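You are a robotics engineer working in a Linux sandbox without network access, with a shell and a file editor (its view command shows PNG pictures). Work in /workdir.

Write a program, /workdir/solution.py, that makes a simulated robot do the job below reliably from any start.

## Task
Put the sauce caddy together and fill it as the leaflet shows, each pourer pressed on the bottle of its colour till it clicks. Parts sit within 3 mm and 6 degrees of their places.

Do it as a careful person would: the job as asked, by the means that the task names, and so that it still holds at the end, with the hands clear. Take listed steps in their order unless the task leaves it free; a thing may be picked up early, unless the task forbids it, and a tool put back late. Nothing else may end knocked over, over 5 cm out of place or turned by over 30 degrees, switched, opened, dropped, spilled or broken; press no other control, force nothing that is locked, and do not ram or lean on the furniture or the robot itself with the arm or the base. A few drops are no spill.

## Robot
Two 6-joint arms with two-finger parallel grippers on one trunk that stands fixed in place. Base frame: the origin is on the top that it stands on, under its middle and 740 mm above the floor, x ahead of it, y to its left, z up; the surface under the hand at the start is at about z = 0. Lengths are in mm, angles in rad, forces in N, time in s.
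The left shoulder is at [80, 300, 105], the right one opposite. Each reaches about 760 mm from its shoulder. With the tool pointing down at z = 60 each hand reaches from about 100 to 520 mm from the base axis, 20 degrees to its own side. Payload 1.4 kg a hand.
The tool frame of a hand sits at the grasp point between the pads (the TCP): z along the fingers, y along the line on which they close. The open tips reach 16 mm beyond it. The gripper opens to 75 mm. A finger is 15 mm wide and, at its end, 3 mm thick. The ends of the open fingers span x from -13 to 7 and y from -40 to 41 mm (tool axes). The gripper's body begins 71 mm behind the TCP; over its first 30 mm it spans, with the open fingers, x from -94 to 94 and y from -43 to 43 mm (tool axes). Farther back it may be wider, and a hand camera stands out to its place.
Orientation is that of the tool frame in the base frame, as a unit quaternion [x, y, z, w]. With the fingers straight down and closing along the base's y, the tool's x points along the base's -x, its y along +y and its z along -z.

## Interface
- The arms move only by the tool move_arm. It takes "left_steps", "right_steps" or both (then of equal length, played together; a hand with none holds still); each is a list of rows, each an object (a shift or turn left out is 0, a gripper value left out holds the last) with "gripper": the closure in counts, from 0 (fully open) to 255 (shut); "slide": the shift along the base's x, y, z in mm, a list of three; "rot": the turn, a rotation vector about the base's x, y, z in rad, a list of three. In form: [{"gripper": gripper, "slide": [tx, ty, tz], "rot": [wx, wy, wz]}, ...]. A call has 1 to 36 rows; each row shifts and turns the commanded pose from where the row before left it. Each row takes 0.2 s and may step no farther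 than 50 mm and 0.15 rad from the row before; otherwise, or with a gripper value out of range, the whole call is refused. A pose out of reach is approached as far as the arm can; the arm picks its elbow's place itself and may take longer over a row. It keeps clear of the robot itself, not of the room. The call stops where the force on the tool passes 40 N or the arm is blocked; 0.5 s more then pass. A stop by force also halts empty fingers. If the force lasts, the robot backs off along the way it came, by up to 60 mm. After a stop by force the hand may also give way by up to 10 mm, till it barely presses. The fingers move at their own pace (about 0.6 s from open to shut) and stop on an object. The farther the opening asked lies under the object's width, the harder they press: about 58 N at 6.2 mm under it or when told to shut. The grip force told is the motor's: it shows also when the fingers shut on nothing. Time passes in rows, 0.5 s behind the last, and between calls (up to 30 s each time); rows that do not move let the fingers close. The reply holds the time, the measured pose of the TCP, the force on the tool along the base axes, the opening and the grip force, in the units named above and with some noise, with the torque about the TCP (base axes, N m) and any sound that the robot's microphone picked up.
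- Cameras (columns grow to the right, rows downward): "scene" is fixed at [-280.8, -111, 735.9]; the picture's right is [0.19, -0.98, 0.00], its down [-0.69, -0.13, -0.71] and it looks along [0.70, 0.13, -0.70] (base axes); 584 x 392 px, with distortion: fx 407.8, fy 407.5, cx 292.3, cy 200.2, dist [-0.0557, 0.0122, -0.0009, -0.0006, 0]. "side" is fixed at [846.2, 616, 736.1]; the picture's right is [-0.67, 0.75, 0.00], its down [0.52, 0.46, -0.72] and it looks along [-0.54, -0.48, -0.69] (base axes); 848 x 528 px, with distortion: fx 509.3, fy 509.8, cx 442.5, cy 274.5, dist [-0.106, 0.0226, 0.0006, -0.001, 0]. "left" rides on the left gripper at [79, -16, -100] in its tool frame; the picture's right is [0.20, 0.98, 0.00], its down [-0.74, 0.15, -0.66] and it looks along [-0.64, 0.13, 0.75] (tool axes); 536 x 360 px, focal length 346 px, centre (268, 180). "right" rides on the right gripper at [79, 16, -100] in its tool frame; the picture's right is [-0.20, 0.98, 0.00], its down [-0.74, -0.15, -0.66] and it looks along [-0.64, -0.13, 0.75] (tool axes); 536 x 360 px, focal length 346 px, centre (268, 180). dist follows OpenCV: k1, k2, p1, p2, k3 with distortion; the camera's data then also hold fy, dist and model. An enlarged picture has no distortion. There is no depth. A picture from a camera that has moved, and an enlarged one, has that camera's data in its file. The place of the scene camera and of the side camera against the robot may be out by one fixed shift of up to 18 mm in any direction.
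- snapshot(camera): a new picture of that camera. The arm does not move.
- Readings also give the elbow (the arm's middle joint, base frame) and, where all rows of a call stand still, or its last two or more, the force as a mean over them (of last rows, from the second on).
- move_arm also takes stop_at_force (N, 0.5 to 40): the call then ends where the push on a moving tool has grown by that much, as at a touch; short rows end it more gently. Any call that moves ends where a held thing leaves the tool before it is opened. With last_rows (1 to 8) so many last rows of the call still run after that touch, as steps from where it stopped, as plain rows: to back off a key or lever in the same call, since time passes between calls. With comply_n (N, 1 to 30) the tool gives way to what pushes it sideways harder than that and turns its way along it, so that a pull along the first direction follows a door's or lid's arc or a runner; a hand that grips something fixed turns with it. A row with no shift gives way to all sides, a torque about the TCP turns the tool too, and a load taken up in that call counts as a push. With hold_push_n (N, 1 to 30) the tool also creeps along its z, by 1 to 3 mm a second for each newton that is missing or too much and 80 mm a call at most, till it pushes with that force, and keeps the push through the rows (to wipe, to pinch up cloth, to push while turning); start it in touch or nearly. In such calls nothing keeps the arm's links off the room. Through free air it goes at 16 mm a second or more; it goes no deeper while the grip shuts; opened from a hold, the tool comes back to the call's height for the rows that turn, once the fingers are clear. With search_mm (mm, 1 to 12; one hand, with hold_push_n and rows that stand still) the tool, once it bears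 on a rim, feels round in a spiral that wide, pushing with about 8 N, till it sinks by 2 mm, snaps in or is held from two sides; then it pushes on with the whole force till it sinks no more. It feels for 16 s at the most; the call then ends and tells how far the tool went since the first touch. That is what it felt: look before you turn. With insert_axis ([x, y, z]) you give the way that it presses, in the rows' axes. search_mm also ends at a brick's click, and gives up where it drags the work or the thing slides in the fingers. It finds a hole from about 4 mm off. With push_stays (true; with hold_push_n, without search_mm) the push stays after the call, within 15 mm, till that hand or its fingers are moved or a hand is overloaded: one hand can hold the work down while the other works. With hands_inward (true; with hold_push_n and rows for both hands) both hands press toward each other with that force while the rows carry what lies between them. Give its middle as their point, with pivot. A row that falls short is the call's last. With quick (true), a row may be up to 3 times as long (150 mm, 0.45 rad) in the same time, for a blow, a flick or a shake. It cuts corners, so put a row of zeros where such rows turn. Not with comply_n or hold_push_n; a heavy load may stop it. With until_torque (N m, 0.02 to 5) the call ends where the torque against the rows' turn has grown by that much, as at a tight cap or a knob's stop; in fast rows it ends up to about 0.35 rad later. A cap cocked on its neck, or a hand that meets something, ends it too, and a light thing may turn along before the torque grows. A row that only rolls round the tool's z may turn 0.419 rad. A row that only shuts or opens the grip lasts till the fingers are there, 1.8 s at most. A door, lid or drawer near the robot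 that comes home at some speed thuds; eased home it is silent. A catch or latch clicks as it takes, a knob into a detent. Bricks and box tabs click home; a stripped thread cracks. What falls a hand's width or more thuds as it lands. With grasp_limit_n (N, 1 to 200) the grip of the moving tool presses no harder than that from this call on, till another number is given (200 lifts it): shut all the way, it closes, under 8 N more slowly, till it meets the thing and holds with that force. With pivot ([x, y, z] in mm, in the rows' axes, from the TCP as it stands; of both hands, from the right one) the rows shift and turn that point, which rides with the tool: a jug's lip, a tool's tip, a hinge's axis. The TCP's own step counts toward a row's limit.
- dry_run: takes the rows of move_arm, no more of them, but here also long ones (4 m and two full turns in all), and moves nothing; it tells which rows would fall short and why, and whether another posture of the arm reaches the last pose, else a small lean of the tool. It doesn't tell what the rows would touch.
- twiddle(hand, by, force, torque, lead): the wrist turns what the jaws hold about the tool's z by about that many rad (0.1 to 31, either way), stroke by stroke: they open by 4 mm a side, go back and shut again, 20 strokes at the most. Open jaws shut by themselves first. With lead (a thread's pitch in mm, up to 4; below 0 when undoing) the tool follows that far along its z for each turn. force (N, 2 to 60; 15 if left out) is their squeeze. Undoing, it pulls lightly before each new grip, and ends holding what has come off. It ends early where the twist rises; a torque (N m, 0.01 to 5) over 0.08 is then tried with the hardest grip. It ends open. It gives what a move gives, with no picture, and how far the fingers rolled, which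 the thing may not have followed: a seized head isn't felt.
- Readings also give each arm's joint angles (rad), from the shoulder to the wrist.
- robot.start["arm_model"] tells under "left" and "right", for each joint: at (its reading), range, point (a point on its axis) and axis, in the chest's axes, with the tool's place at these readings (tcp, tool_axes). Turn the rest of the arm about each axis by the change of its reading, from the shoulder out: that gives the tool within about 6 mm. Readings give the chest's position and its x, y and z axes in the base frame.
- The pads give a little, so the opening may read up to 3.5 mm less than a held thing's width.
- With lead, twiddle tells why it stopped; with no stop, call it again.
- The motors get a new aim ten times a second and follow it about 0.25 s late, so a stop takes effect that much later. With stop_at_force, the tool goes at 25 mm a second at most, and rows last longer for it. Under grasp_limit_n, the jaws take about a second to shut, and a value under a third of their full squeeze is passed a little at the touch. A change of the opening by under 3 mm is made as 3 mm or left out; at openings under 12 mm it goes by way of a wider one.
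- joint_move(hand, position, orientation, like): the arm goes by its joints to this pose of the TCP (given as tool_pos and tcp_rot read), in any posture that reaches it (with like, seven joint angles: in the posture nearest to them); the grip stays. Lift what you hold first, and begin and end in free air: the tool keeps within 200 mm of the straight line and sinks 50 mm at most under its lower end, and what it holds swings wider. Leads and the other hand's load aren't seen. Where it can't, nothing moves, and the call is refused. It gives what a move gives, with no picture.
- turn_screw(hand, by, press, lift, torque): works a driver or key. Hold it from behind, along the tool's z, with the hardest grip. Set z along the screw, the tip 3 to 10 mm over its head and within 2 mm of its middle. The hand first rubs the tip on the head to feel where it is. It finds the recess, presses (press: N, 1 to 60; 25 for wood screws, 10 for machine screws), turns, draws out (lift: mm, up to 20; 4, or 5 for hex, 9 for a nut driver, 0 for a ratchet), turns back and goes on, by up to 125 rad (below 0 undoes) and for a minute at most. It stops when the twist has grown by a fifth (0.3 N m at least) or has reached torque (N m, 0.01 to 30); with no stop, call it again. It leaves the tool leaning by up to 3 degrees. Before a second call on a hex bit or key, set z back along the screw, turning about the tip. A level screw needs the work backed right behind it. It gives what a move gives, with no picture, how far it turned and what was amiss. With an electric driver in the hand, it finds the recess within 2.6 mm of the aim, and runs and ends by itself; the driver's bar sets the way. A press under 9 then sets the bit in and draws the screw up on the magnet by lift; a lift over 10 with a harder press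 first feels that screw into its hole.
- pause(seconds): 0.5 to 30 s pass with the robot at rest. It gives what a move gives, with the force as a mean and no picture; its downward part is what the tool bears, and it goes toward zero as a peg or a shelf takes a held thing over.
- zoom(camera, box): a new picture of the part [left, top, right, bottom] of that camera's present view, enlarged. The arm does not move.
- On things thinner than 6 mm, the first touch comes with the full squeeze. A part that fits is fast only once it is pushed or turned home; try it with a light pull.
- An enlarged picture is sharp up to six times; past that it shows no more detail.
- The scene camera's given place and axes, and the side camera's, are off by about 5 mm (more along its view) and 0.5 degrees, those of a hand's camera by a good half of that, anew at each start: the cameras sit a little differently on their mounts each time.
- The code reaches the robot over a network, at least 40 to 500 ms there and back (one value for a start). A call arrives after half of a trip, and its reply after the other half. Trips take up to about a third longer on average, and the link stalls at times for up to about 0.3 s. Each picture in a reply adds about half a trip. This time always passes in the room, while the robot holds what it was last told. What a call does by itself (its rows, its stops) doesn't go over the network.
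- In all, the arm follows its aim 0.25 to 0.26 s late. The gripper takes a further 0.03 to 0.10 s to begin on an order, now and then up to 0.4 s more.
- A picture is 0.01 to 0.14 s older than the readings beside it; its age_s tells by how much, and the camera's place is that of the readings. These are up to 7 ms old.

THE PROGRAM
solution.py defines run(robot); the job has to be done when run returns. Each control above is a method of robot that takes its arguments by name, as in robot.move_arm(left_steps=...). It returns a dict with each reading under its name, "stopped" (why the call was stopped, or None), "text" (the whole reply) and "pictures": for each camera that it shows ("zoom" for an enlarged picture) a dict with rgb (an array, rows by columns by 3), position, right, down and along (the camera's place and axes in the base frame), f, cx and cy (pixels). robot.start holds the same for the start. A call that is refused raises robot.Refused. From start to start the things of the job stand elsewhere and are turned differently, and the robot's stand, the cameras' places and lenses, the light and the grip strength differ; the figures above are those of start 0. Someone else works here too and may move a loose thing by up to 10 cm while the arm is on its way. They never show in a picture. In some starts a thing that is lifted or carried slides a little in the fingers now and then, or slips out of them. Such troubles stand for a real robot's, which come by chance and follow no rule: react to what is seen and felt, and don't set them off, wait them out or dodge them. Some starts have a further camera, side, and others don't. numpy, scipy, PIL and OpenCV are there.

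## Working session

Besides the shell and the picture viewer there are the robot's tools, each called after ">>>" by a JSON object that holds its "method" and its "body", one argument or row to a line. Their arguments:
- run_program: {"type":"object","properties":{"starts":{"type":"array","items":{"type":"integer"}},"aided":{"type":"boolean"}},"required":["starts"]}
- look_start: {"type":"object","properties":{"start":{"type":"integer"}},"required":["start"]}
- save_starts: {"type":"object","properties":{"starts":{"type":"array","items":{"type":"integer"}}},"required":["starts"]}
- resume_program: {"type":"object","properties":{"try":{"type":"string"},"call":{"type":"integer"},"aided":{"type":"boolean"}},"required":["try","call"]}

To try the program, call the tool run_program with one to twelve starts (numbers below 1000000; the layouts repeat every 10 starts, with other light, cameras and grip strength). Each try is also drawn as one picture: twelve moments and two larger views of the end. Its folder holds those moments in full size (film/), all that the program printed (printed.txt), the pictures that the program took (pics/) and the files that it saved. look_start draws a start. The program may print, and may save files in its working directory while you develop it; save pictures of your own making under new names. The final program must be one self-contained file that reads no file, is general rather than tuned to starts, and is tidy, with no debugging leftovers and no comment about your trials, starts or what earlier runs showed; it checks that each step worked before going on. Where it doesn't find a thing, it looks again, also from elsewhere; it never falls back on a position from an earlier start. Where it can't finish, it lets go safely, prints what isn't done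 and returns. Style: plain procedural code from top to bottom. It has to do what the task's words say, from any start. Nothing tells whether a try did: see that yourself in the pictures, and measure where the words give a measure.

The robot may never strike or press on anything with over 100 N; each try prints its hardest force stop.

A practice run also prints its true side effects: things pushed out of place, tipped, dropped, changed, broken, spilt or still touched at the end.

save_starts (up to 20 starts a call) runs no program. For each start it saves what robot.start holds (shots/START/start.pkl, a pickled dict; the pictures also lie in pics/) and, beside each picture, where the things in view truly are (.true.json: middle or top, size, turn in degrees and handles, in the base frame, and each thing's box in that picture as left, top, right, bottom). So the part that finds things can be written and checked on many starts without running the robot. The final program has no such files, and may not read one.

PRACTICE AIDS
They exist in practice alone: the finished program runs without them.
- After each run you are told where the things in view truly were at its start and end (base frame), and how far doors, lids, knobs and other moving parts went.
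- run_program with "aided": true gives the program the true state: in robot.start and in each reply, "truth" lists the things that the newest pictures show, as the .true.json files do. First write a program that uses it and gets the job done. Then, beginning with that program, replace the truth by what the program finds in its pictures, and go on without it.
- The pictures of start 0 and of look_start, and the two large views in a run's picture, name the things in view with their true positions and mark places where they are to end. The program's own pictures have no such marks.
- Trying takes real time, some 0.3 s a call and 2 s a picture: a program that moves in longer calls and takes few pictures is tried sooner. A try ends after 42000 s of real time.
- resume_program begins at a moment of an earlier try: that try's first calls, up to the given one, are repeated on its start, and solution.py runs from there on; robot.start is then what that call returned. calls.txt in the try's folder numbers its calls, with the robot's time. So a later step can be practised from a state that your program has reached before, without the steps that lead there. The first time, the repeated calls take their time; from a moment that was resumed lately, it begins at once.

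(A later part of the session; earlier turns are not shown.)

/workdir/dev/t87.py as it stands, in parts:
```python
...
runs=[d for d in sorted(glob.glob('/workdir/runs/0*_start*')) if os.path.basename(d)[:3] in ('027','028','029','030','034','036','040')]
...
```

>>> {"method": "run_program", "body": {
  "starts": [260,261,262,263,264,265,266,267,268,269,270,279]
}}

```text
start 260: the program ran to its end; ended at 1122 s after 826 calls; force stops 0; side effects: none; picture: runs/041_start260/film.png
truly, at the start (base frame, mm): caddy middle [515.0, 100.0, 23.0], turned 48.0 degrees; divider middle [514.0, 443.0, 25.0], turned -157.0 degrees; divider middle [537.0, 388.0, 25.0], turned -157.0 degrees; handle board middle [560.0, 333.0, 80.0], turned -157.0 degrees; soy bottle middle [426.0, -61.0, 52.0], turned 59.0 degrees; vinegar bottle middle [196.0, -35.0, 52.0], turned 80.0 degrees; oil bottle middle [136.0, -142.0, 52.0], turned -58.0 degrees; chilli pot middle [23.0, 153.0, 39.0], turned -118.0 degrees; pepper shaker middle [165.0, 55.0, 39.0], turned -43.0 degrees; toothpick pot middle [301.0, 27.0, 35.0], turned -32.0 degrees; red pourer middle [290.0, 288.0, 15.0], turned -61.0 degrees; blue pourer middle [153.0, 206.0, 15.0], turned -45.0 degrees; yellow pourer middle [342.0, -16.0, 15.0], turned -40.0 degrees; divider holder middle [537.0, 388.0, 9.0], turned -157.0 degrees; leaflet middle [610.0, -106.0, 133.0], turned -135.0 degrees
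truly, at the end (base frame, mm): caddy middle [381.0, 186.0, 23.0], turned 42.0 degrees; divider middle [359.0, 167.0, 26.0], turned 132.0 degrees; divider middle [403.0, 206.0, 26.0], turned 132.0 degrees; handle board middle [381.0, 187.0, 81.0], turned -138.0 degrees; soy bottle middle [317.0, 169.0, 58.0], turned 91.0 degrees; vinegar bottle middle [361.0, 209.0, 58.0], turned 142.0 degrees; oil bottle middle [404.0, 247.0, 58.0], turned -169.0 degrees; chilli pot middle [357.0, 126.0, 45.0], turned -106.0 degrees; pepper shaker middle [399.0, 165.0, 45.0], turned -10.0 degrees; toothpick pot middle [444.0, 204.0, 41.0], turned 0.0 degrees; red pourer middle [317.0, 169.0, 112.0], turned -79.0 degrees; blue pourer middle [361.0, 209.0, 112.0], turned 7.0 degrees; yellow pourer middle [404.0, 247.0, 112.0], turned -138.0 degrees
The caddy is put together and filled.

start 261: the program ran to its end; ended at 1187 s after 943 calls; force stops 0; side effects: none; picture: runs/041_start261/film.png
truly, at the start (base frame, mm): caddy middle [453.0, -60.0, 23.0], turned 30.0 degrees; divider middle [747.0, -49.0, 25.0], turned 166.0 degrees; divider middle [732.0, -108.0, 25.0], turned 166.0 degrees; handle board middle [717.0, -166.0, 80.0], turned 166.0 degrees; soy bottle middle [89.0, -8.0, 52.0], turned -177.0 degrees; vinegar bottle middle [249.0, 49.0, 52.0], turned -118.0 degrees; oil bottle middle [201.0, -106.0, 52.0], turned -159.0 degrees; chilli pot middle [273.0, -204.0, 39.0], turned -128.0 degrees; pepper shaker middle [365.0, 96.0, 39.0], turned 12.0 degrees; toothpick pot middle [71.0, -101.0, 35.0], turned -26.0 degrees; red pourer middle [272.0, 159.0, 15.0], turned 152.0 degrees; blue pourer middle [544.0, 77.0, 15.0], turned 118.0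 degrees; yellow pourer middle [272.0, -36.0, 15.0], turned 123.0 degrees; leaflet middle [514.0, -360.0, 133.0], turned -178.0 degrees; divider holder middle [732.0, -108.0, 9.0], turned 166.0 degrees
truly, at the end (base frame, mm): caddy middle [318.0, -139.0, 23.0], turned 48.0 degrees; divider middle [298.0, -161.0, 26.0], turned 138.0 degrees; divider middle [337.0, -117.0, 26.0], turned 138.0 degrees; handle board middle [318.0, -138.0, 81.0], turned -132.0 degrees; soy bottle middle [257.0, -164.0, 58.0], turned -38.0 degrees; vinegar bottle middle [296.0, -120.0, 58.0], turned -170.0 degrees; oil bottle middle [335.0, -77.0, 58.0], turned -161.0 degrees; chilli pot middle [300.0, -203.0, 45.0], turned -129.0 degrees; pepper shaker middle [339.0, -159.0, 45.0], turned 151.0 degrees; toothpick pot middle [378.0, -115.0, 41.0], turned -87.0 degrees; red pourer middle [257.0, -164.0, 112.0], turned 90.0 degrees; blue pourer middle [296.0, -120.0, 112.0], turned 76.0 degrees; yellow pourer middle [335.0, -77.0, 112.0], turned 130.0 degrees
The caddy is put together and filled.

start 262: the program ran to its end; ended at 1201 s after 791 calls; force stops 0; side effects: none; picture: runs/041_start262/film.png
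truly, at the start (base frame, mm): caddy middle [334.0, 119.0, 23.0], turned 121.0 degrees; divider middle [508.0, 488.0, 25.0], turned -153.0 degrees; divider middle [535.0, 435.0, 25.0], turned -153.0 degrees; handle board middle [562.0, 381.0, 80.0], turned -153.0 degrees; soy bottle middle [436.0, 13.0, 52.0], turned 124.0 degrees; vinegar bottle middle [53.0, -70.0, 52.0], turned -40.0 degrees; oil bottle middle [455.0, 277.0, 52.0], turned 172.0 degrees; chilli pot middle [246.0, 28.0, 39.0], turned 139.0 degrees; pepper shaker middle [178.0, -92.0, 39.0], turned 116.0 degrees; toothpick pot middle [255.0, 328.0, 35.0], turned 64.0 degrees; red pourer middle [158.0, -10.0, 15.0], turned -81.0 degrees; blue pourer middle [348.0, 323.0, 15.0], turned 151.0 degrees; yellow pourer middle [351.0, -93.0, 15.0], turned 53.0 degrees; leaflet middle [567.0, -70.0, 133.0], turned -137.0 degrees; divider holder middle [535.0, 435.0, 9.0], turned -153.0 degrees
truly, at the end (base frame, mm): caddy middle [335.0, 120.0, 23.0], turned 121.0 degrees; divider middle [349.0, 95.0, 26.0], turned -149.0 degrees; divider middle [319.0, 145.0, 26.0], turned -149.0 degrees; handle board middle [334.0, 120.0, 81.0], turned 121.0 degrees; soy bottle middle [339.0, 54.0, 58.0], turned 126.0 degrees; vinegar bottle middle [308.0, 105.0, 58.0], turned -168.0 degrees; oil bottle middle [279.0, 156.0, 58.0], turned 135.0 degrees; chilli pot middle [388.0, 85.0, 45.0], turned -179.0 degrees; pepper shaker middle [360.0, 136.0, 45.0], turned -162.0 degrees; toothpick pot middle [328.0, 186.0, 41.0], turned 55.0 degrees; red pourer middle [339.0, 54.0, 112.0], turned -30.0 degrees; blue pourer middle [308.0, 105.0, 112.0], turned 93.0 degrees; yellow pourer middle [279.0, 156.0, 112.0], turned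 94.0 degrees
The caddy is put together and filled.

start 263: the program ran to its end; ended at 1105 s after 784 calls; force stops 0; side effects: none; picture: runs/041_start263/film.png
truly, at the start (base frame, mm): caddy middle [437.0, 26.0, 23.0], turned -89.0 degrees; divider middle [715.0, 93.0, 25.0], turned 166.0 degrees; divider middle [701.0, 34.0, 25.0], turned 166.0 degrees; handle board middle [686.0, -24.0, 80.0], turned 166.0 degrees; soy bottle middle [306.0, -21.0, 52.0], turned 30.0 degrees; vinegar bottle middle [316.0, 73.0, 52.0], turned 111.0 degrees; oil bottle middle [211.0, -113.0, 52.0], turned -89.0 degrees; chilli pot middle [384.0, 201.0, 39.0], turned -35.0 degrees; pepper shaker middle [232.0, 119.0, 39.0], turned -113.0 degrees; toothpick pot middle [21.0, -151.0, 35.0], turned -124.0 degrees; red pourer middle [1.0, 92.0, 15.0], turned -65.0 degrees; blue pourer middle [160.0, 131.0, 15.0], turned 91.0 degrees; yellow pourer middle [185.0, 4.0, 15.0], turned -152.0 degrees; leaflet middle [354.0, -351.0, 133.0], turned -174.0 degrees; divider holder middle [701.0, 34.0, 9.0], turned 166.0 degrees
truly, at the end (base frame, mm): caddy middle [341.0, 143.0, 23.0], turned -53.0 degrees; divider middle [324.0, 167.0, 26.0], turned -143.0 degrees; divider middle [359.0, 120.0, 26.0], turned -143.0 degrees; handle board middle [341.0, 143.0, 81.0], turned 127.0 degrees; soy bottle middle [329.0, 207.0, 58.0], turned 59.0 degrees; vinegar bottle middle [366.0, 162.0, 58.0], turned -170.0 degrees; oil bottle middle [401.0, 113.0, 58.0], turned -22.0 degrees; chilli pot middle [283.0, 172.0, 45.0], turned -38.0 degrees; pepper shaker middle [318.0, 125.0, 45.0], turned -76.0 degrees; toothpick pot middle [353.0, 78.0, 41.0], turned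 76.0 degrees; red pourer middle [329.0, 207.0, 112.0], turned 13.0 degrees; blue pourer middle [366.0, 162.0, 112.0], turned 127.0 degrees; yellow pourer middle [401.0, 113.0, 112.0], turned -115.0 degrees; leaflet middle [354.0, -351.0, 133.0], turned -174.0 degrees
The caddy is put together and filled.

start 264: the program ran to its end; ended at 1215 s after 737 calls; force stops 0; side effects: none; picture: runs/041_start264/film.png
truly, at the start (base frame, mm): caddy middle [404.0, -106.0, 23.0], turned 50.0 degrees; divider middle [637.0, 119.0, 25.0], turned 176.0 degrees; divider middle [633.0, 59.0, 25.0], turned 176.0 degrees; handle board middle [629.0, -1.0, 80.0], turned 176.0 degrees; soy bottle middle [28.0, 104.0, 52.0], turned -68.0 degrees; vinegar bottle middle [242.0, -210.0, 52.0], turned -19.0 degrees; oil bottle middle [213.0, -121.0, 52.0], turned -84.0 degrees; chilli pot middle [190.0, 15.0, 39.0], turned 32.0 degrees; pepper shaker middle [46.0, -101.0, 39.0], turned -23.0 degrees; toothpick pot middle [347.0, 115.0, 35.0], turned -76.0 degrees; red pourer middle [258.0, 86.0, 15.0], turned -36.0 degrees; blue pourer middle [179.0, 78.0, 15.0], turned -166.0 degrees; yellow pourer middle [489.0, 119.0, 15.0], turned 116.0 degrees; leaflet middle [521.0, -377.0, 133.0], turned -176.0 degrees; divider holder middle [633.0, 59.0, 9.0], turned 176.0 degrees
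truly, at the end (base frame, mm): caddy middle [308.0, -73.0, 23.0], turned 75.0 degrees; divider middle [299.0, -101.0, 26.0], turned 165.0 degrees; divider middle [315.0, -44.0, 26.0], turned 165.0 degrees; handle board middle [307.0, -72.0, 81.0], turned 75.0 degrees; soy bottle middle [265.0, -122.0, 58.0], turned 107.0 degrees; vinegar bottle middle [278.0, -64.0, 58.0], turned -14.0 degrees; oil bottle middle [295.0, -9.0, 58.0], turned -28.0 degrees; chilli pot middle [321.0, -137.0, 45.0], turned -33.0 degrees; pepper shaker middle [335.0, -79.0, 45.0], turned -78.0 degrees; toothpick pot middle [351.0, -23.0, 41.0], turned -90.0 degrees; red pourer middle [265.0, -122.0, 112.0], turned -51.0 degrees; blue pourer middle [278.0, -64.0, 112.0], turned 179.0 degrees; yellow pourer middle [295.0, -9.0, 112.0], turned 92.0 degrees
The caddy is put together and filled.

start 265: the program ran to its end; ended at 1068 s after 917 calls; force stops 0; side effects: none; picture: runs/041_start265/film.png
truly, at the start (base frame, mm): caddy middle [428.0, 27.0, 23.0], turned -177.0 degrees; divider middle [640.0, 167.0, 25.0], turned -158.0 degrees; divider middle [662.0, 112.0, 25.0], turned -158.0 degrees; handle board middle [685.0, 56.0, 80.0], turned -158.0 degrees; soy bottle middle [289.0, -153.0, 52.0], turned -91.0 degrees; vinegar bottle middle [190.0, -256.0, 52.0], turned 95.0 degrees; oil bottle middle [201.0, -113.0, 52.0], turned 130.0 degrees; chilli pot middle [235.0, 41.0, 39.0], turned -162.0 degrees; pepper shaker middle [88.0, 87.0, 39.0], turned -136.0 degrees; toothpick pot middle [283.0, -57.0, 35.0], turned -60.0 degrees; red pourer middle [316.0, 301.0, 15.0], turned 126.0 degrees; blue pourer middle [410.0, 210.0, 15.0], turned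 -11.0 degrees; yellow pourer middle [204.0, -50.0, 15.0], turned 98.0 degrees; leaflet middle [567.0, -286.0, 133.0], turned -172.0 degrees; divider holder middle [662.0, 112.0, 9.0], turned -158.0 degrees
truly, at the end (base frame, mm): caddy middle [428.0, 27.0, 23.0], turned -177.0 degrees; divider middle [458.0, 29.0, 26.0], turned 93.0 degrees; divider middle [399.0, 26.0, 26.0], turned 93.0 degrees; handle board middle [428.0, 27.0, 81.0], turned -177.0 degrees; soy bottle middle [487.0, 0.0, 58.0], turned -108.0 degrees; vinegar bottle middle [430.0, -2.0, 58.0], turned 98.0 degrees; oil bottle middle [370.0, -4.0, 58.0], turned 154.0 degrees; chilli pot middle [486.0, 59.0, 45.0], turned -129.0 degrees; pepper shaker middle [428.0, 55.0, 45.0], turned -83.0 degrees; toothpick pot middle [369.0, 52.0, 41.0], turned -37.0 degrees; red pourer middle [487.0, 0.0, 112.0], turned 129.0 degrees; blue pourer middle [430.0, -2.0, 112.0], turned 32.0 degrees; yellow pourer middle [370.0, -4.0, 112.0], turned 81.0 degrees
The caddy is put together and filled.

start 266: the program ran to its end; ended at 937 s after 731 calls; force stops 0; side effects: none; picture: runs/041_start266/film.png
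truly, at the start (base frame, mm): caddy middle [455.0, 135.0, 23.0], turned 41.0 degrees; divider middle [491.0, 481.0, 25.0], turned -146.0 degrees; divider middle [525.0, 431.0, 25.0], turned -146.0 degrees; handle board middle [558.0, 381.0, 80.0], turned -146.0 degrees; soy bottle middle [146.0, 165.0, 52.0], turned -23.0 degrees; vinegar bottle middle [348.0, -230.0, 52.0], turned 59.0 degrees; oil bottle middle [172.0, -4.0, 52.0], turned 85.0 degrees; chilli pot middle [211.0, 58.0, 39.0], turned 53.0 degrees; pepper shaker middle [380.0, 323.0, 39.0], turned 126.0 degrees; toothpick pot middle [455.0, -185.0, 35.0], turned 93.0 degrees; red pourer middle [66.0, 147.0, 15.0], turned -40.0 degrees; blue pourer middle [345.0, 28.0, 15.0], turned -77.0 degrees; yellow pourer middle [420.0, -123.0, 15.0], turned 139.0 degrees; divider holder middle [525.0, 431.0, 9.0], turned -146.0 degrees; leaflet middle [689.0, -2.0, 133.0], turned -143.0 degrees
truly, at the end (base frame, mm): caddy middle [350.0, 197.0, 23.0], turned 4.0 degrees; divider middle [320.0, 195.0, 26.0], turned 93.0 degrees; divider middle [379.0, 200.0, 26.0], turned 94.0 degrees; handle board middle [349.0, 198.0, 81.0], turned -176.0 degrees; soy bottle middle [288.0, 223.0, 58.0], turned 72.0 degrees; vinegar bottle middle [347.0, 227.0, 58.0], turned 123.0 degrees; oil bottle middle [406.0, 229.0, 58.0], turned -165.0 degrees; chilli pot middle [293.0, 166.0, 45.0], turned -56.0 degrees; pepper shaker middle [352.0, 169.0, 45.0], turned 50.0 degrees; toothpick pot middle [411.0, 172.0, 41.0], turned -173.0 degrees; red pourer middle [288.0, 223.0, 112.0], turned -27.0 degrees; blue pourer middle [347.0, 227.0, 112.0], turned -33.0 degrees; yellow pourer middle [406.0, 229.0, 112.0], turned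 -137.0 degrees
The caddy is put together and filled.

start 267: the program ran to its end; ended at 1143 s after 950 calls; force stops 0; side effects: none; picture: runs/041_start267/film.png
truly, at the start (base frame, mm): caddy middle [401.0, -17.0, 23.0], turned 173.0 degrees; divider middle [725.0, 81.0, 25.0], turned 173.0 degrees; divider middle [717.0, 22.0, 25.0], turned 173.0 degrees; handle board middle [710.0, -38.0, 80.0], turned 173.0 degrees; soy bottle middle [575.0, -59.0, 52.0], turned -152.0 degrees; vinegar bottle middle [-64.0, -125.0, 52.0], turned -42.0 degrees; oil bottle middle [348.0, 111.0, 52.0], turned 15.0 degrees; chilli pot middle [181.0, -169.0, 39.0], turned -90.0 degrees; pepper shaker middle [117.0, -83.0, 39.0], turned -52.0 degrees; toothpick pot middle [204.0, 13.0, 35.0], turned -160.0 degrees; red pourer middle [53.0, 99.0, 15.0], turned 154.0 degrees; blue pourer middle [371.0, -143.0, 15.0], turned -154.0 degrees; yellow pourer middle [357.0, 223.0, 15.0], turned -7.0 degrees; leaflet middle [428.0, -353.0, 133.0], turned 178.0 degrees; divider holder middle [717.0, 22.0, 9.0], turned 173.0 degrees
truly, at the end (base frame, mm): caddy middle [400.0, -15.0, 23.0], turned 173.0 degrees; divider middle [429.0, -18.0, 26.0], turned 83.0 degrees; divider middle [371.0, -12.0, 26.0], turned 83.0 degrees; handle board middle [400.0, -15.0, 81.0], turned 173.0 degrees; soy bottle middle [456.0, -52.0, 58.0], turned -88.0 degrees; vinegar bottle middle [397.0, -44.0, 58.0], turned -27.0 degrees; oil bottle middle [337.0, -37.0, 58.0], turned -11.0 degrees; chilli pot middle [463.0, 8.0, 45.0], turned -47.0 degrees; pepper shaker middle [403.0, 13.0, 45.0], turned 0.0 degrees; toothpick pot middle [344.0, 20.0, 41.0], turned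 -177.0 degrees; red pourer middle [456.0, -52.0, 112.0], turned 89.0 degrees; blue pourer middle [397.0, -44.0, 112.0], turned -151.0 degrees; yellow pourer middle [337.0, -37.0, 112.0], turned -54.0 degrees; leaflet middle [428.0, -353.0, 133.0], turned 178.0 degrees
The caddy is put together and filled.

start 268: the program ran to its end; ended at 888 s after 744 calls; force stops 0; side effects: none; picture: runs/041_start268/film.png
truly, at the start (base frame, mm): caddy middle [293.0, 331.0, 23.0], turned -14.0 degrees; divider middle [566.0, 444.0, 25.0], turned -139.0 degrees; divider middle [605.0, 399.0, 25.0], turned -139.0 degrees; handle board middle [645.0, 354.0, 80.0], turned -139.0 degrees; soy bottle middle [185.0, -228.0, 52.0], turned 48.0 degrees; vinegar bottle middle [400.0, -38.0, 52.0], turned -152.0 degrees; oil bottle middle [390.0, 84.0, 52.0], turned -141.0 degrees; chilli pot middle [241.0, 0.0, 39.0], turned 52.0 degrees; pepper shaker middle [446.0, 29.0, 39.0], turned 134.0 degrees; toothpick pot middle [470.0, 131.0, 35.0], turned -105.0 degrees; red pourer middle [170.0, 98.0, 15.0], turned -116.0 degrees; blue pourer middle [345.0, -130.0, 15.0], turned 115.0 degrees; yellow pourer middle [268.0, 137.0, 15.0], turned 103.0 degrees; divider holder middle [605.0, 399.0, 9.0], turned -139.0 degrees; leaflet middle [584.0, -125.0, 133.0], turned -136.0 degrees
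truly, at the end (base frame, mm): caddy middle [294.0, 331.0, 23.0], turned -15.0 degrees; divider middle [265.0, 339.0, 26.0], turned -105.0 degrees; divider middle [322.0, 325.0, 26.0], turned -105.0 degrees; handle board middle [294.0, 332.0, 81.0], turned 165.0 degrees; soy bottle middle [243.0, 375.0, 58.0], turned 74.0 degrees; vinegar bottle middle [301.0, 361.0, 58.0], turned -97.0 degrees; oil bottle middle [359.0, 346.0, 58.0], turned -86.0 degrees; chilli pot middle [229.0, 318.0, 45.0], turned 110.0 degrees; pepper shaker middle [286.0, 303.0, 45.0], turned 179.0 degrees; toothpick pot middle [344.0, 287.0, 41.0], turned -49.0 degrees; red pourer middle [243.0, 375.0, 112.0], turned -32.0 degrees; blue pourer middle [301.0, 361.0, 112.0], turned -119.0 degrees; yellow pourer middle [359.0, 346.0, 112.0], turned 146.0 degrees
The caddy is put together and filled.

start 269: the program ran to its end; ended at 923 s after 691 calls; force stops 0; side effects: none; picture: runs/041_start269/film.png
truly, at the start (base frame, mm): caddy middle [360.0, 129.0, 23.0], turned -56.0 degrees; divider middle [573.0, -75.0, 25.0], turned 172.0 degrees; divider middle [564.0, -134.0, 25.0], turned 172.0 degrees; handle board middle [556.0, -194.0, 80.0], turned 172.0 degrees; soy bottle middle [247.0, -195.0, 52.0], turned -156.0 degrees; vinegar bottle middle [65.0, -136.0, 52.0], turned -40.0 degrees; oil bottle middle [261.0, -118.0, 52.0], turned 24.0 degrees; chilli pot middle [-17.0, -217.0, 39.0], turned -143.0 degrees; pepper shaker middle [161.0, -56.0, 39.0], turned -10.0 degrees; toothpick pot middle [359.0, -107.0, 35.0], turned 80.0 degrees; red pourer middle [190.0, 109.0, 15.0], turned 178.0 degrees; blue pourer middle [143.0, 215.0, 15.0], turned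 -14.0 degrees; yellow pourer middle [294.0, -56.0, 15.0], turned 6.0 degrees; leaflet middle [352.0, -403.0, 133.0], turned 177.0 degrees; divider holder middle [564.0, -134.0, 9.0], turned 172.0 degrees
truly, at the end (base frame, mm): caddy middle [310.0, 84.0, 23.0], turned -78.0 degrees; divider middle [305.0, 112.0, 26.0], turned -168.0 degrees; divider middle [317.0, 55.0, 26.0], turned -168.0 degrees; handle board middle [311.0, 83.0, 81.0], turned -78.0 degrees; soy bottle middle [326.0, 147.0, 58.0], turned 166.0 degrees; vinegar bottle middle [339.0, 91.0, 58.0], turned 55.0 degrees; oil bottle middle [350.0, 33.0, 58.0], turned 26.0 degrees; chilli pot middle [271.0, 135.0, 45.0], turned -61.0 degrees; pepper shaker middle [281.0, 78.0, 45.0], turned 22.0 degrees; toothpick pot middle [296.0, 20.0, 41.0], turned 102.0 degrees; red pourer middle [326.0, 147.0, 112.0], turned 169.0 degrees; blue pourer middle [339.0, 91.0, 112.0], turned -12.0 degrees; yellow pourer middle [350.0, 33.0, 112.0], turned 29.0 degrees; leaflet middle [352.0, -403.0, 133.0], turned 177.0 degrees
The caddy is put together and filled.

start 270: the program ran to its end; ended at 1166 s after 700 calls; force stops 0; side effects: none; picture: runs/041_start270/film.png
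truly, at the start (base frame, mm): caddy middle [515.0, 100.0, 23.0], turned 48.0 degrees; divider middle [514.0, 443.0, 25.0], turned -157.0 degrees; divider middle [537.0, 388.0, 25.0], turned -157.0 degrees; handle board middle [560.0, 333.0, 80.0], turned -157.0 degrees; soy bottle middle [426.0, -61.0, 52.0], turned 59.0 degrees; vinegar bottle middle [196.0, -35.0, 52.0], turned 80.0 degrees; oil bottle middle [136.0, -142.0, 52.0], turned -58.0 degrees; chilli pot middle [23.0, 153.0, 39.0], turned -118.0 degrees; pepper shaker middle [165.0, 55.0, 39.0], turned -43.0 degrees; toothpick pot middle [301.0, 27.0, 35.0], turned -32.0 degrees; red pourer middle [290.0, 288.0, 15.0], turned -61.0 degrees; blue pourer middle [153.0, 206.0, 15.0], turned -45.0 degrees; yellow pourer middle [342.0, -16.0, 15.0], turned -40.0 degrees; divider holder middle [537.0, 388.0, 9.0], turned -157.0 degrees; leaflet middle [610.0, -106.0, 133.0], turned -135.0 degrees
truly, at the end (base frame, mm): caddy middle [387.0, 183.0, 23.0], turned 37.0 degrees; divider middle [364.0, 166.0, 26.0], turned 127.0 degrees; divider middle [410.0, 202.0, 26.0], turned 127.0 degrees; handle board middle [387.0, 184.0, 81.0], turned -143.0 degrees; soy bottle middle [323.0, 171.0, 58.0], turned 142.0 degrees; vinegar bottle middle [369.0, 207.0, 58.0], turned 137.0 degrees; oil bottle middle [417.0, 243.0, 58.0], turned 10.0 degrees; chilli pot middle [359.0, 124.0, 45.0], turned -111.0 degrees; pepper shaker middle [405.0, 160.0, 45.0], turned -6.0 degrees; toothpick pot middle [452.0, 195.0, 41.0], turned -4.0 degrees; red pourer middle [323.0, 171.0, 112.0], turned -84.0 degrees; blue pourer middle [369.0, 207.0, 112.0], turned 2.0 degrees; yellow pourer middle [417.0, 243.0, 112.0], turned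 -62.0 degrees
The caddy is put together and filled.

start 279: the program ran to its end; ended at 906 s after 726 calls; force stops 0; side effects: none; picture: runs/041_start279/film.png
truly, at the start (base frame, mm): caddy middle [360.0, 129.0, 23.0], turned -56.0 degrees; divider middle [573.0, -75.0, 25.0], turned 172.0 degrees; divider middle [564.0, -134.0, 25.0], turned 172.0 degrees; handle board middle [556.0, -194.0, 80.0], turned 172.0 degrees; soy bottle middle [247.0, -195.0, 52.0], turned -156.0 degrees; vinegar bottle middle [65.0, -136.0, 52.0], turned -40.0 degrees; oil bottle middle [261.0, -118.0, 52.0], turned 24.0 degrees; chilli pot middle [-17.0, -217.0, 39.0], turned -143.0 degrees; pepper shaker middle [161.0, -56.0, 39.0], turned -10.0 degrees; toothpick pot middle [359.0, -107.0, 35.0], turned 80.0 degrees; red pourer middle [190.0, 109.0, 15.0], turned 178.0 degrees; blue pourer middle [143.0, 215.0, 15.0], turned -14.0 degrees; yellow pourer middle [294.0, -56.0, 15.0], turned 6.0 degrees; leaflet middle [352.0, -403.0, 133.0], turned 177.0 degrees; divider holder middle [564.0, -134.0, 9.0], turned 172.0 degrees
truly, at the end (base frame, mm): caddy middle [295.0, 72.0, 23.0], turned -91.0 degrees; divider middle [296.0, 101.0, 26.0], turned 179.0 degrees; divider middle [295.0, 43.0, 26.0], turned 179.0 degrees; handle board middle [296.0, 72.0, 81.0], turned -91.0 degrees; soy bottle middle [326.0, 131.0, 58.0], turned 163.0 degrees; vinegar bottle middle [323.0, 72.0, 58.0], turned 39.0 degrees; oil bottle middle [324.0, 12.0, 58.0], turned 33.0 degrees; chilli pot middle [268.0, 131.0, 45.0], turned -34.0 degrees; pepper shaker middle [266.0, 72.0, 45.0], turned 9.0 degrees; toothpick pot middle [266.0, 13.0, 41.0], turned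 109.0 degrees; red pourer middle [326.0, 131.0, 112.0], turned -63.0 degrees; blue pourer middle [323.0, 72.0, 112.0], turned -15.0 degrees; yellow pourer middle [324.0, 12.0, 112.0], turned 35.0 degrees; leaflet middle [352.0, -403.0, 133.0], turned 177.0 degrees
The caddy is put together and filled.
```

```bash
cd /workdir
python3 - <<'E'
s=open('/tmp/m031.py').read()
a=s.index('T="""')+5; b=s.index('"""',a)
T="""260: 381,186,42 | 359,167 | 403,206 | 381,187 | 317,169 | 361,209 | 404,247 | 357,126 | 399,165 | 444,204
261: 318,-139,48 | 298,-161 | 337,-117 | 318,-138 | 257,-164 | 296,-120 | 335,-77 | 300,-203 | 339,-159 | 378,-115
262: 335,120,121 | 349,95 | 319,145 | 334,120 | 339,54 | 308,105 | 279,156 | 388,85 | 360,136 | 328,186
263: 341,143,-53 | 324,167 | 359,120 | 341,143 | 329,207 | 366,162 | 401,113 | 283,172 | 318,125 | 353,78
264: 308,-73,75 | 299,-101 | 315,-44 | 307,-72 | 265,-122 | 278,-64 | 295,-9 | 321,-137 | 335,-79 | 351,-23
265: 428,27,-177 | 458,29 | 399,26 | 428,27 | 487,0 | 430,-2 | 370,-4 | 486,59 | 428,55 | 369,52
266: 350,197,4 | 320,195 | 379,200 | 349,198 | 288,223 | 347,227 | 406,229 | 293,166 | 352,169 | 411,172
267: 400,-15,173 | 429,-18 | 371,-12 | 400,-15 | 456,-52 | 397,-44 | 337,-37 | 463,8 | 403,13 | 344,20
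268: 294,331,-15 | 265,339 | 322,325 | 294,332 | 243,375 | 301,361 | 359,346 | 229,318 | 286,303 | 344,287
269: 310,84,-78 | 305,112 | 317,55 | 311,83 | 326,147 | 339,91 | 350,33 | 271,135 | 281,78 | 296,20
270: 387,183,37 | 364,166 | 410,202 | 387,184 | 323,171 | 369,207 | 417,243 | 359,124 | 405,160 | 452,195
279: 295,72,-91 | 296,101 | 295,43 | 296,72 | 326,131 | 323,72 | 324,12 | 268,131 | 266,72 | 266,13"""
open('/tmp/m041.py','w').write(s[:a]+T+s[b:])
E
python3 /tmp/m041.py; head -3 runs/041_start260/calls.txt | cut -c1-150; python3 - <<'E'
import glob,re
for d in sorted(glob.glob('/workdir/runs/041_*')):
    L=open(d+'/calls.txt').read().splitlines(); runs=[]; n=0
    for i,l in enumerate(L+['']):
        if 'zoom' in l: n+=1
        else:
            if n>=5 and i-n>60: runs.append((i-n,n,re.findall(r'[\d.]+ s',L[i-n])[:1]))
            n=0
    print(d[-3:],len(L),runs)
E
```

```text
260 div1:0.4 div2:0.4 handle:0.7 soy:0.2 vinegar:0.7 oil:1.1 chilli:1.1 pepper:1.5 tooth:0.3 | max 1.5  / 1.7
261 div1:0.4 div2:0.4 handle:0.8 soy:1.5 vinegar:1.1 oil:1.9 chilli:0.8 pepper:0.8 tooth:1.1 | max 1.9  / 1.9
262 div1:0.9 div2:0.4 handle:0.6 soy:0.7 vinegar:1.4 oil:0.9 chilli:2.3 pepper:1.1 tooth:1.6 | max 2.3  / 1.9
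263 div1:0.4 div2:0.3 handle:0.5 soy:1.3 vinegar:1.4 oil:1.1 chilli:0.9 pepper:0.6 tooth:0.6 | max 1.4  / 1.4
264 div1:1.0 div2:0.4 handle:1.0 soy:1.3 vinegar:1.6 oil:1.0 chilli:0.6 pepper:1.8 tooth:0.6 | max 1.8  / 1.6
265 div1:1.1 div2:1.1 handle:0.5 soy:1.5 vinegar:1.1 oil:2.1 chilli:0.6 pepper:1.8 tooth:1.7 | max 2.1  / 2.0
266 div1:0.7 div2:0.6 handle:1.1 soy:1.1 vinegar:0.9 oil:2.2 chilli:2.1 pepper:0.9 tooth:0.2 | max 2.2  / 2.2
267 div1:1.1 div2:0.4 handle:0.5 soy:1.1 vinegar:1.0 oil:1.0 chilli:1.7 pepper:0.9 tooth:1.4 | max 1.7  / 1.7
268 div1:0.6 div2:1.3 handle:0.5 soy:1.8 vinegar:1.3 oil:1.3 chilli:0.6 pepper:0.5 tooth:0.9 | max 1.8  / 1.6
269 div1:1.2 div2:0.5 handle:1.2 soy:1.4 vinegar:0.8 oil:1.7 chilli:1.8 pepper:0.6 tooth:2.1 | max 2.1  / 2.3
270 div1:0.9 div2:0.9 handle:0.7 soy:1.3 vinegar:0.1 oil:1.1 chilli:1.7 pepper:0.6 tooth:0.6 | max 1.7  / 1.6
279 div1:0.5 div2:0.5 handle:0.5 soy:0.5 vinegar:2.1 oil:0.5 chilli:1.1 pepper:0.5 tooth:1.1 | max 2.1  / 2.2
1 1.6 s move_arm
2 5.1 s move_arm
3 6.2 s move_arm
260 826 [(390, 12, ['556.8 s'])]
261 943 []
262 791 []
263 784 []
264 737 []
265 917 [(535, 12, ['662.5 s'])]
266 731 [(563, 12, ['704.0 s'])]
267 950 [(332, 12, ['459.2 s'])]
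268 744 [(64, 12, ['109.0 s'])]
269 691 []
270 700 [(220, 11, ['436.4 s'])]
279 726 [(581, 11, ['718.6 s'])]
```

```bash
cd /workdir; cmp solution.py solution_041.py && echo same; for p in 260:390 265:535 266:563 267:332 268:64 270:220 279:581; do s=${p%:*}; c=${p#*:}; echo "== $s"; sed -n "$((c-16)),$((c+1))p" runs/041_start$s/calls.txt | sed 's/ s move_arm/m/;s/ s snapshot.*/S/;s/ s zoom.*/Z/' | tr '\n' ';'; echo; done; ls runs/041_start260; ls runs/041_start260/pics | sed -n '1,6p;200,204p'; ls runs/041_start260/film | head -20
```

```text
same
== 260
374 525.2Z;375 526.7m;376 533.5m;377 533.7S;378 534.9m;379 537.7m;380 538.6m;381 539.5m;382 540.4m;383 541.3m;384 542.2m;385 543.9m;386 545.0m;387 548.2m;388 549.5m;389 551.2m;390 556.6m;391 556.8Z;
== 265
519 646.1m;520 647.0m;521 647.8m;522 648.5m;523 649.4m;524 650.2m;525 651.0m;526 651.8m;527 652.6m;528 653.4m;529 654.2m;530 655.2m;531 657.0m;532 657.1S;533 657.3Z;534 657.5Z;535 662.4m;536 662.5Z;
== 266
547 675.0m;548 675.1S;549 675.2Z;550 675.2Z;551 676.9m;552 684.7m;553 685.6m;554 685.7S;555 686.6m;556 689.2m;557 690.0m;558 690.7m;559 692.6m;560 693.5m;561 696.6m;562 697.5m;563 703.9m;564 704.0Z;
== 267
316 426.1m;317 426.2S;318 426.4Z;319 426.5Z;320 429.9m;321 435.5m;322 435.6S;323 436.5m;324 438.9m;325 439.6m;326 440.5m;327 441.3m;328 443.4m;329 444.5m;330 453.0m;331 454.1m;332 459.1m;333 459.2Z;
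== 268
48 57.5m;49 57.5S;50 60.6m;51 60.7S;52 63.3m;53 63.4S;54 66.0m;55 66.1S;56 68.8m;57 68.9S;58 70.7m;59 70.8S;60 72.9m;61 72.9S;62 75.1m;63 75.2S;64 79.7m;65 109.0Z;
== 270
204 405.1Z;205 405.8Z;206 407.9m;207 413.0m;208 413.4S;209 414.8m;210 417.6m;211 418.7m;212 419.8m;213 420.9m;214 422.1m;215 423.2m;216 425.6m;217 427.0m;218 430.7m;219 432.2m;220 436.0m;221 436.4Z;
== 279
565 690.2m;566 691.0m;567 691.8m;568 692.7m;569 694.5m;570 694.6S;571 694.7Z;572 694.9Z;573 701.0m;574 702.0m;575 707.6m;576 707.6S;577 708.5m;578 709.7m;579 710.5m;580 712.3m;581 718.5m;582 718.6Z;
calls.txt
film
film.png
pics
printed.txt
solution.py
000_left.json
000_left.png
000_right.json
000_right.png
000_scene.json
000_scene.png
346_right.png
350_left.json
350_left.png
361_left.json
361_left.png
00_0s.png
01_37s.png
02_63s.png
03_136s.png
04_207s.png
05_291s.png
06_368s.png
07_508s.png
08_697s.png
09_906s.png
10_1004s.png
11_1122s.png
```

```bash
cd /workdir; ls runs/041_start260/pics | grep png | tr '\n' ' ' | cut -c1-900; echo; for s in 265 266 267 270 279; do echo $s $(ls runs/041_start$s/pics | grep png | wc -l) $(ls runs/041_start$s/pics | grep png | tail -1); done; for s in 260 265 266 267 270 279; do echo $s $(ls runs/041_start$s/film | tr '\n' ' '); done
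```

```text
000_left.png 000_right.png 000_scene.png 000_side.png 006_zoom.png 007_zoom.png 008_zoom.png 010_zoom.png 011_zoom.png 012_zoom.png 015_left.png 017_left.png 020_left.png 022_left.png 025_left.png 027_left.png 030_left.png 032_left.png 035_left.png 039_right.png 041_right.png 044_right.png 046_right.png 049_right.png 051_right.png 054_right.png 056_right.png 058_right.png 061_zoom.png 063_zoom.png 064_zoom.png 065_zoom.png 066_zoom.png 067_zoom.png 068_zoom.png 069_zoom.png 070_zoom.png 071_zoom.png 072_zoom.png 073_zoom.png 076_right.png 078_right.png 082_left.png 085_left.png 086_zoom.png 091_left.png 107_left.png 108_zoom.png 112_left.png 113_zoom.png 125_left.png 126_zoom.png 134_left.png 135_zoom.png 142_left.png 143_zoom.png 160_right.png 161_left.png 162_zoom.png 163_right.png 170_left.png 171_zoom.png 172_right.png 180_left.png 181_zoom.png 182_right.png 199_left.png 200_zoom.png

265 299 968_left.png
266 240 778_left.png
267 293 999_left.png
270 244 751_left.png
279 240 772_left.png
260 00_0s.png 01_37s.png 02_63s.png 03_136s.png 04_207s.png 05_291s.png 06_368s.png 07_508s.png 08_697s.png 09_906s.png 10_1004s.png 11_1122s.png
265 00_0s.png 01_38s.png 02_63s.png 03_127s.png 04_209s.png 05_260s.png 06_364s.png 07_450s.png 08_623s.png 09_854s.png 10_947s.png 11_1068s.png
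266 00_0s.png 01_23s.png 02_60s.png 03_116s.png 04_174s.png 05_246s.png 06_309s.png 07_425s.png 08_527s.png 09_650s.png 10_890s.png 11_937s.png
267 00_0s.png 01_39s.png 02_63s.png 03_133s.png 04_219s.png 05_274s.png 06_376s.png 07_464s.png 08_653s.png 09_897s.png 10_995s.png 11_1143s.png
270 00_0s.png 01_40s.png 02_69s.png 03_142s.png 04_225s.png 05_285s.png 06_397s.png 07_488s.png 08_671s.png 09_916s.png 10_1019s.png 11_1166s.png
279 00_0s.png 01_26s.png 02_65s.png 03_119s.png 04_176s.png 05_219s.png 06_308s.png 07_382s.png 08_476s.png 09_593s.png 10_813s.png 11_906s.png
```

```bash
cd /workdir; python3 - <<'E'
import glob,re,cv2,numpy as np,os
rows=[]
for s in (260,265,266,267,270,279):
    F=sorted(glob.glob(f'runs/041_start{s}/pics/*.png'),key=lambda f:int(os.path.basename(f).split('_')[0]))
    groups=[];cur=[]
    for f in F+['x_end']:
        if 'zoom' in f: cur.append(f)
        else:
            if len(cur)>=10 and int(os.path.basename(cur[0]).split('_')[0])>90: groups.append(cur)
            cur=[]
    print(s,[(os.path.basename(g[0]),len(g)) for g in groups])
    g=groups[0]; sc=[f for f in g if cv2.imread(f).shape[1]<700][-6:]; sd=[f for f in g if cv2.imread(f).shape[1]>700][-6:]
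    ims=[]
    for f in (sc[2],sc[3],sd[2],sd[3]):
        im=cv2.resize(cv2.imread(f),(400,260),interpolation=cv2.INTER_AREA); cv2.putText(im,f'{s} {os.path.basename(f)[:3]}',(4,16),0,.55,(0,255,255),1); ims.append(im)
    rows.append(np.hstack(ims))
cv2.imwrite('m.png',np.vstack(rows))
E
```

```text
260 [('430_zoom.png', 12)]
265 [('576_zoom.png', 14)]
266 [('607_zoom.png', 12)]
267 [('368_zoom.png', 12)]
270 [('254_zoom.png', 11)]
279 [('625_zoom.png', 11)]
```

View /workdir/m.png

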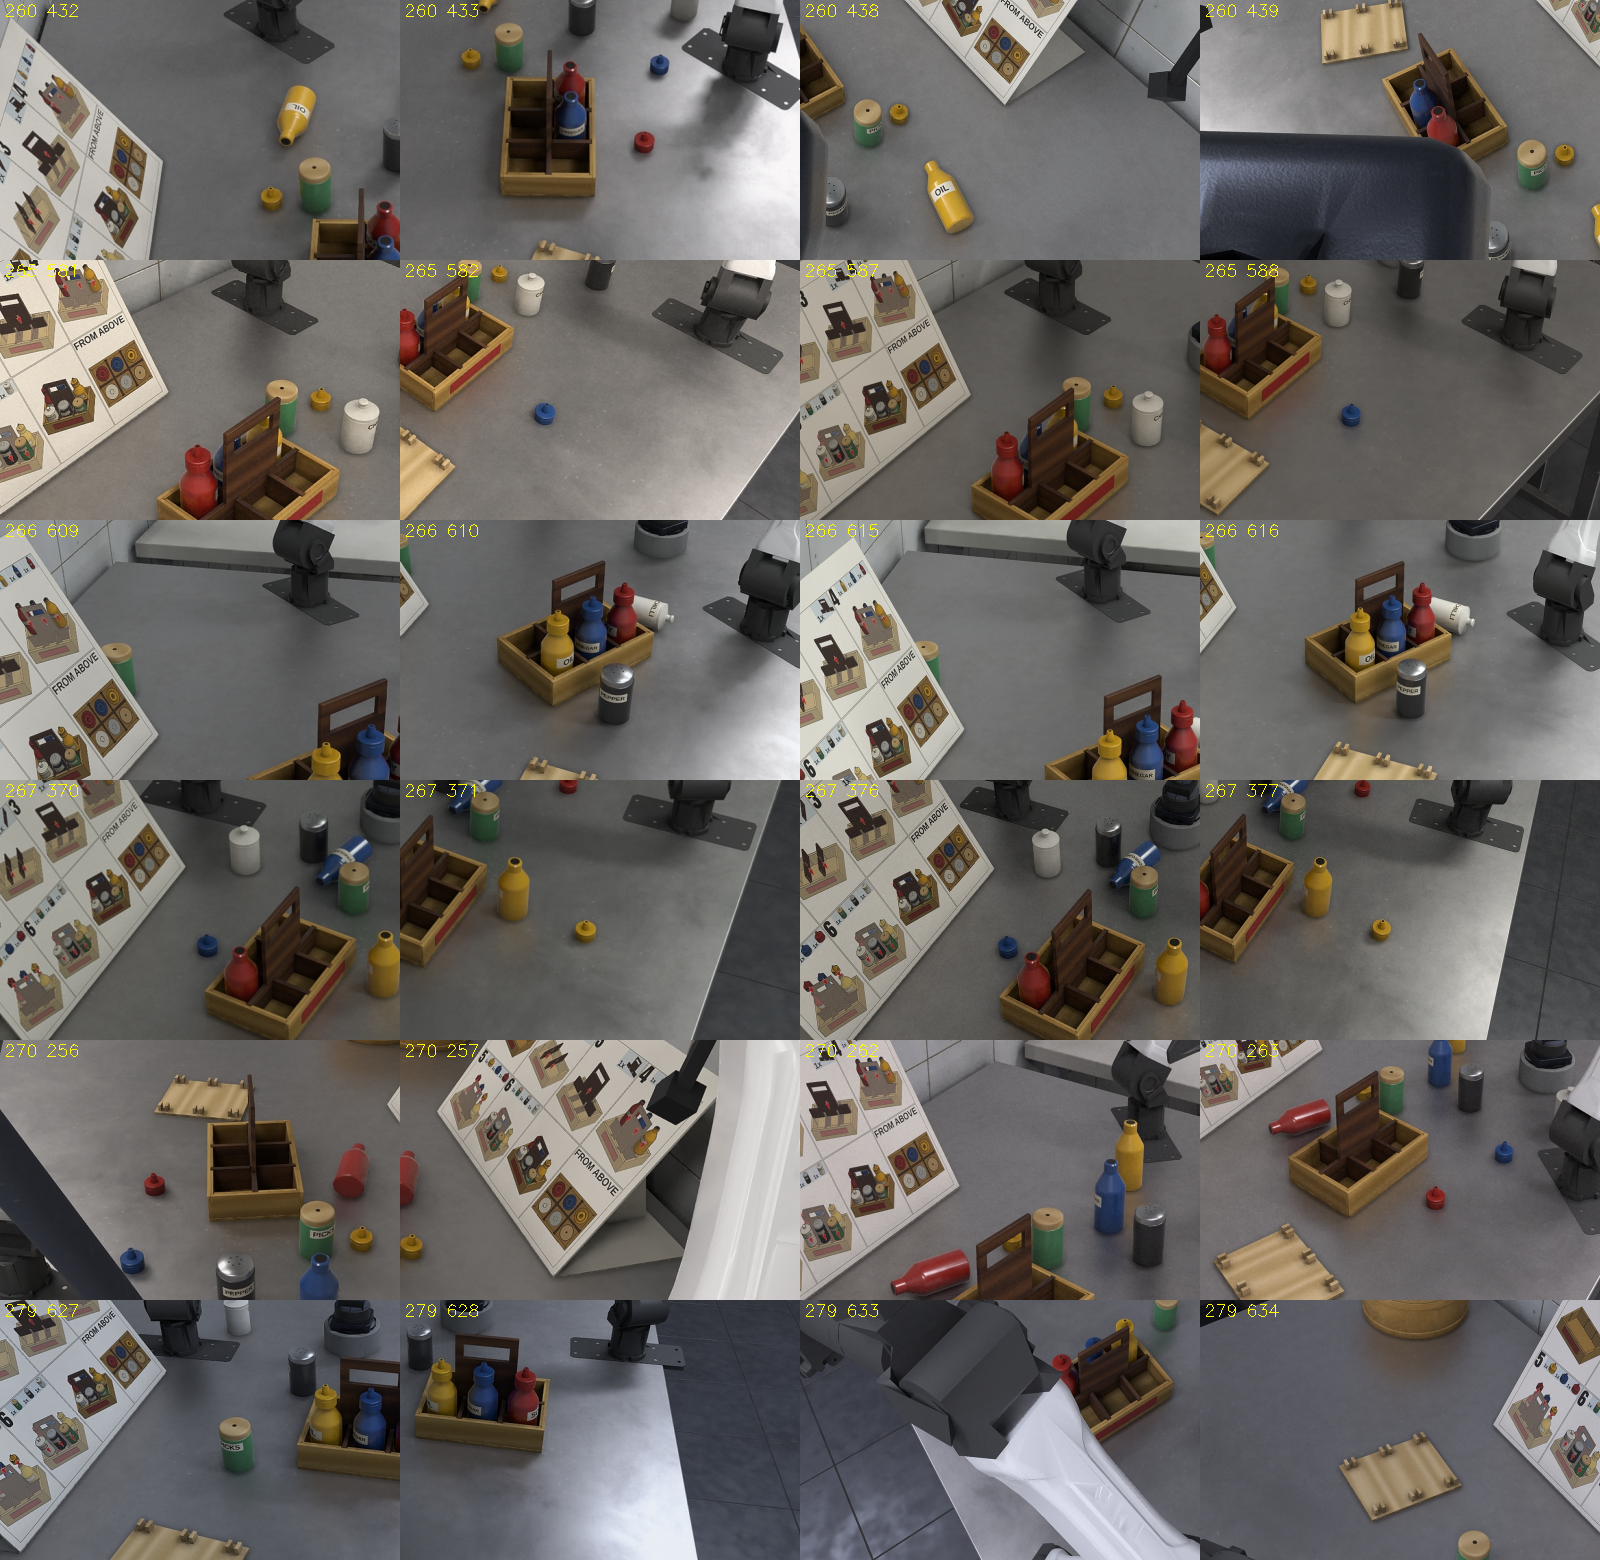

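```bash
cd /workdir
cat > solution.py <<'E'
def run(robot):
    s = robot.start
    print({k: s[k] for k in s if any(w in k for w in ("stopped", "tool_pos", "_force", "width", "heard", "reach"))})
E
```

```text
(no output)
```

>>> {"method": "resume_program", "body": {
  "try": "041_start270",
  "call": 218
}}

```text
start 270: the program ran to its end; ended at 431 s after 0 calls; force stops 0; side effects: none; picture: runs/042_start270/film.png
truly, at the start (base frame, mm): caddy middle [515.0, 100.0, 23.0], turned 48.0 degrees; divider middle [514.0, 443.0, 25.0], turned -157.0 degrees; divider middle [537.0, 388.0, 25.0], turned -157.0 degrees; handle board middle [560.0, 333.0, 80.0], turned -157.0 degrees; soy bottle middle [426.0, -61.0, 52.0], turned 59.0 degrees; vinegar bottle middle [196.0, -35.0, 52.0], turned 80.0 degrees; oil bottle middle [136.0, -142.0, 52.0], turned -58.0 degrees; chilli pot middle [23.0, 153.0, 39.0], turned -118.0 degrees; pepper shaker middle [165.0, 55.0, 39.0], turned -43.0 degrees; toothpick pot middle [301.0, 27.0, 35.0], turned -32.0 degrees; red pourer middle [290.0, 288.0, 15.0], turned -61.0 degrees; blue pourer middle [153.0, 206.0, 15.0], turned -45.0 degrees; yellow pourer middle [342.0, -16.0, 15.0], turned -40.0 degrees; divider holder middle [537.0, 388.0, 9.0], turned -157.0 degrees; leaflet middle [610.0, -106.0, 133.0], turned -135.0 degrees
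truly, at the end (base frame, mm): caddy middle [387.0, 184.0, 23.0], turned 37.0 degrees; divider middle [364.0, 166.0, 26.0], turned 127.0 degrees; divider middle [410.0, 202.0, 26.0], turned 127.0 degrees; handle board middle [387.0, 184.0, 81.0], turned -143.0 degrees; soy bottle middle [469.0, 62.0, 22.0], turned 109.0 degrees; vinegar bottle middle [196.0, -35.0, 52.0], turned 80.0 degrees; oil bottle middle [136.0, -142.0, 52.0], turned -58.0 degrees; chilli pot middle [23.0, 153.0, 39.0], turned -118.0 degrees; pepper shaker middle [165.0, 55.0, 39.0], turned -43.0 degrees; toothpick pot middle [301.0, 27.0, 35.0], turned -32.0 degrees; red pourer middle [290.0, 288.0, 15.0], turned -61.0 degrees; blue pourer middle [153.0, 206.0, 15.0], turned -45.0 degrees; yellow pourer middle [342.0, -16.0, 15.0], turned -40.0 degrees; leaflet middle [610.0, -106.0, 133.0], turned -135.0 degrees; divider holder middle [538.0, 385.0, 9.0], turned -157.0 degrees
{'stopped': 'stopped in row 11 (left hand): the held thing left the tool; the commanded pose is now the measured one', 'left_tool_pos': [359.2, 69.8, 183.2], 'left_force': [-0.1, 0.0, -0.2], 'left_width': 14.6, 'left_grasp_force': 0.2, 'right_tool_pos': [282.1, -264.7, 462.8], 'right_force': [0.1, 0.6, -0.7], 'right_width': 75.0, 'right_grasp_force': 0.1, 'heard': 'thud', 'stopped in row 11 (left hand)': 'the held thing left the tool; the commanded pose is now the measured one'}
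```

>>> {"method": "resume_program", "body": {
  "try": "041_start267",
  "call": 330
}}

```text
start 267: the program ran to its end; ended at 453 s after 0 calls; force stops 0; side effects: none; picture: runs/043_start267/film.png
truly, at the start (base frame, mm): caddy middle [401.0, -17.0, 23.0], turned 173.0 degrees; divider middle [725.0, 81.0, 25.0], turned 173.0 degrees; divider middle [717.0, 22.0, 25.0], turned 173.0 degrees; handle board middle [710.0, -38.0, 80.0], turned 173.0 degrees; soy bottle middle [575.0, -59.0, 52.0], turned -152.0 degrees; vinegar bottle middle [-64.0, -125.0, 52.0], turned -42.0 degrees; oil bottle middle [348.0, 111.0, 52.0], turned 15.0 degrees; chilli pot middle [181.0, -169.0, 39.0], turned -90.0 degrees; pepper shaker middle [117.0, -83.0, 39.0], turned -52.0 degrees; toothpick pot middle [204.0, 13.0, 35.0], turned -160.0 degrees; red pourer middle [53.0, 99.0, 15.0], turned 154.0 degrees; blue pourer middle [371.0, -143.0, 15.0], turned -154.0 degrees; yellow pourer middle [357.0, 223.0, 15.0], turned -7.0 degrees; leaflet middle [428.0, -353.0, 133.0], turned 178.0 degrees; divider holder middle [717.0, 22.0, 9.0], turned 173.0 degrees
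truly, at the end (base frame, mm): caddy middle [399.0, -16.0, 23.0], turned 173.0 degrees; divider middle [428.0, -20.0, 26.0], turned 83.0 degrees; divider middle [370.0, -13.0, 26.0], turned 83.0 degrees; handle board middle [399.0, -16.0, 81.0], turned 173.0 degrees; soy bottle middle [453.0, -52.0, 58.0], turned -89.0 degrees; vinegar bottle middle [145.0, -29.0, 22.0], turned -106.0 degrees; oil bottle middle [348.0, 111.0, 52.0], turned 15.0 degrees; chilli pot middle [181.0, -169.0, 39.0], turned -90.0 degrees; pepper shaker middle [118.0, -84.0, 39.0], turned -53.0 degrees; toothpick pot middle [204.0, 13.0, 35.0], turned -160.0 degrees; red pourer middle [53.0, 99.0, 15.0], turned 154.0 degrees; blue pourer middle [371.0, -143.0, 15.0], turned -154.0 degrees; yellow pourer middle [357.0, 223.0, 15.0], turned -7.0 degrees
{'stopped': 'stopped in row 19 (right hand): the held thing left the tool; the commanded pose is now the measured one', 'left_tool_pos': [290.5, 390.2, 457.0], 'left_force': [0.6, -0.2, 1.3], 'left_width': 40.2, 'left_grasp_force': 0.1, 'right_tool_pos': [117.1, -19.8, 192.3], 'right_force': [1.1, 0.3, -0.1], 'right_width': 0.0, 'right_grasp_force': 43.7, 'heard': 'thud', 'stopped in row 19 (right hand)': 'the held thing left the tool; the commanded pose is now the measured one'}
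```

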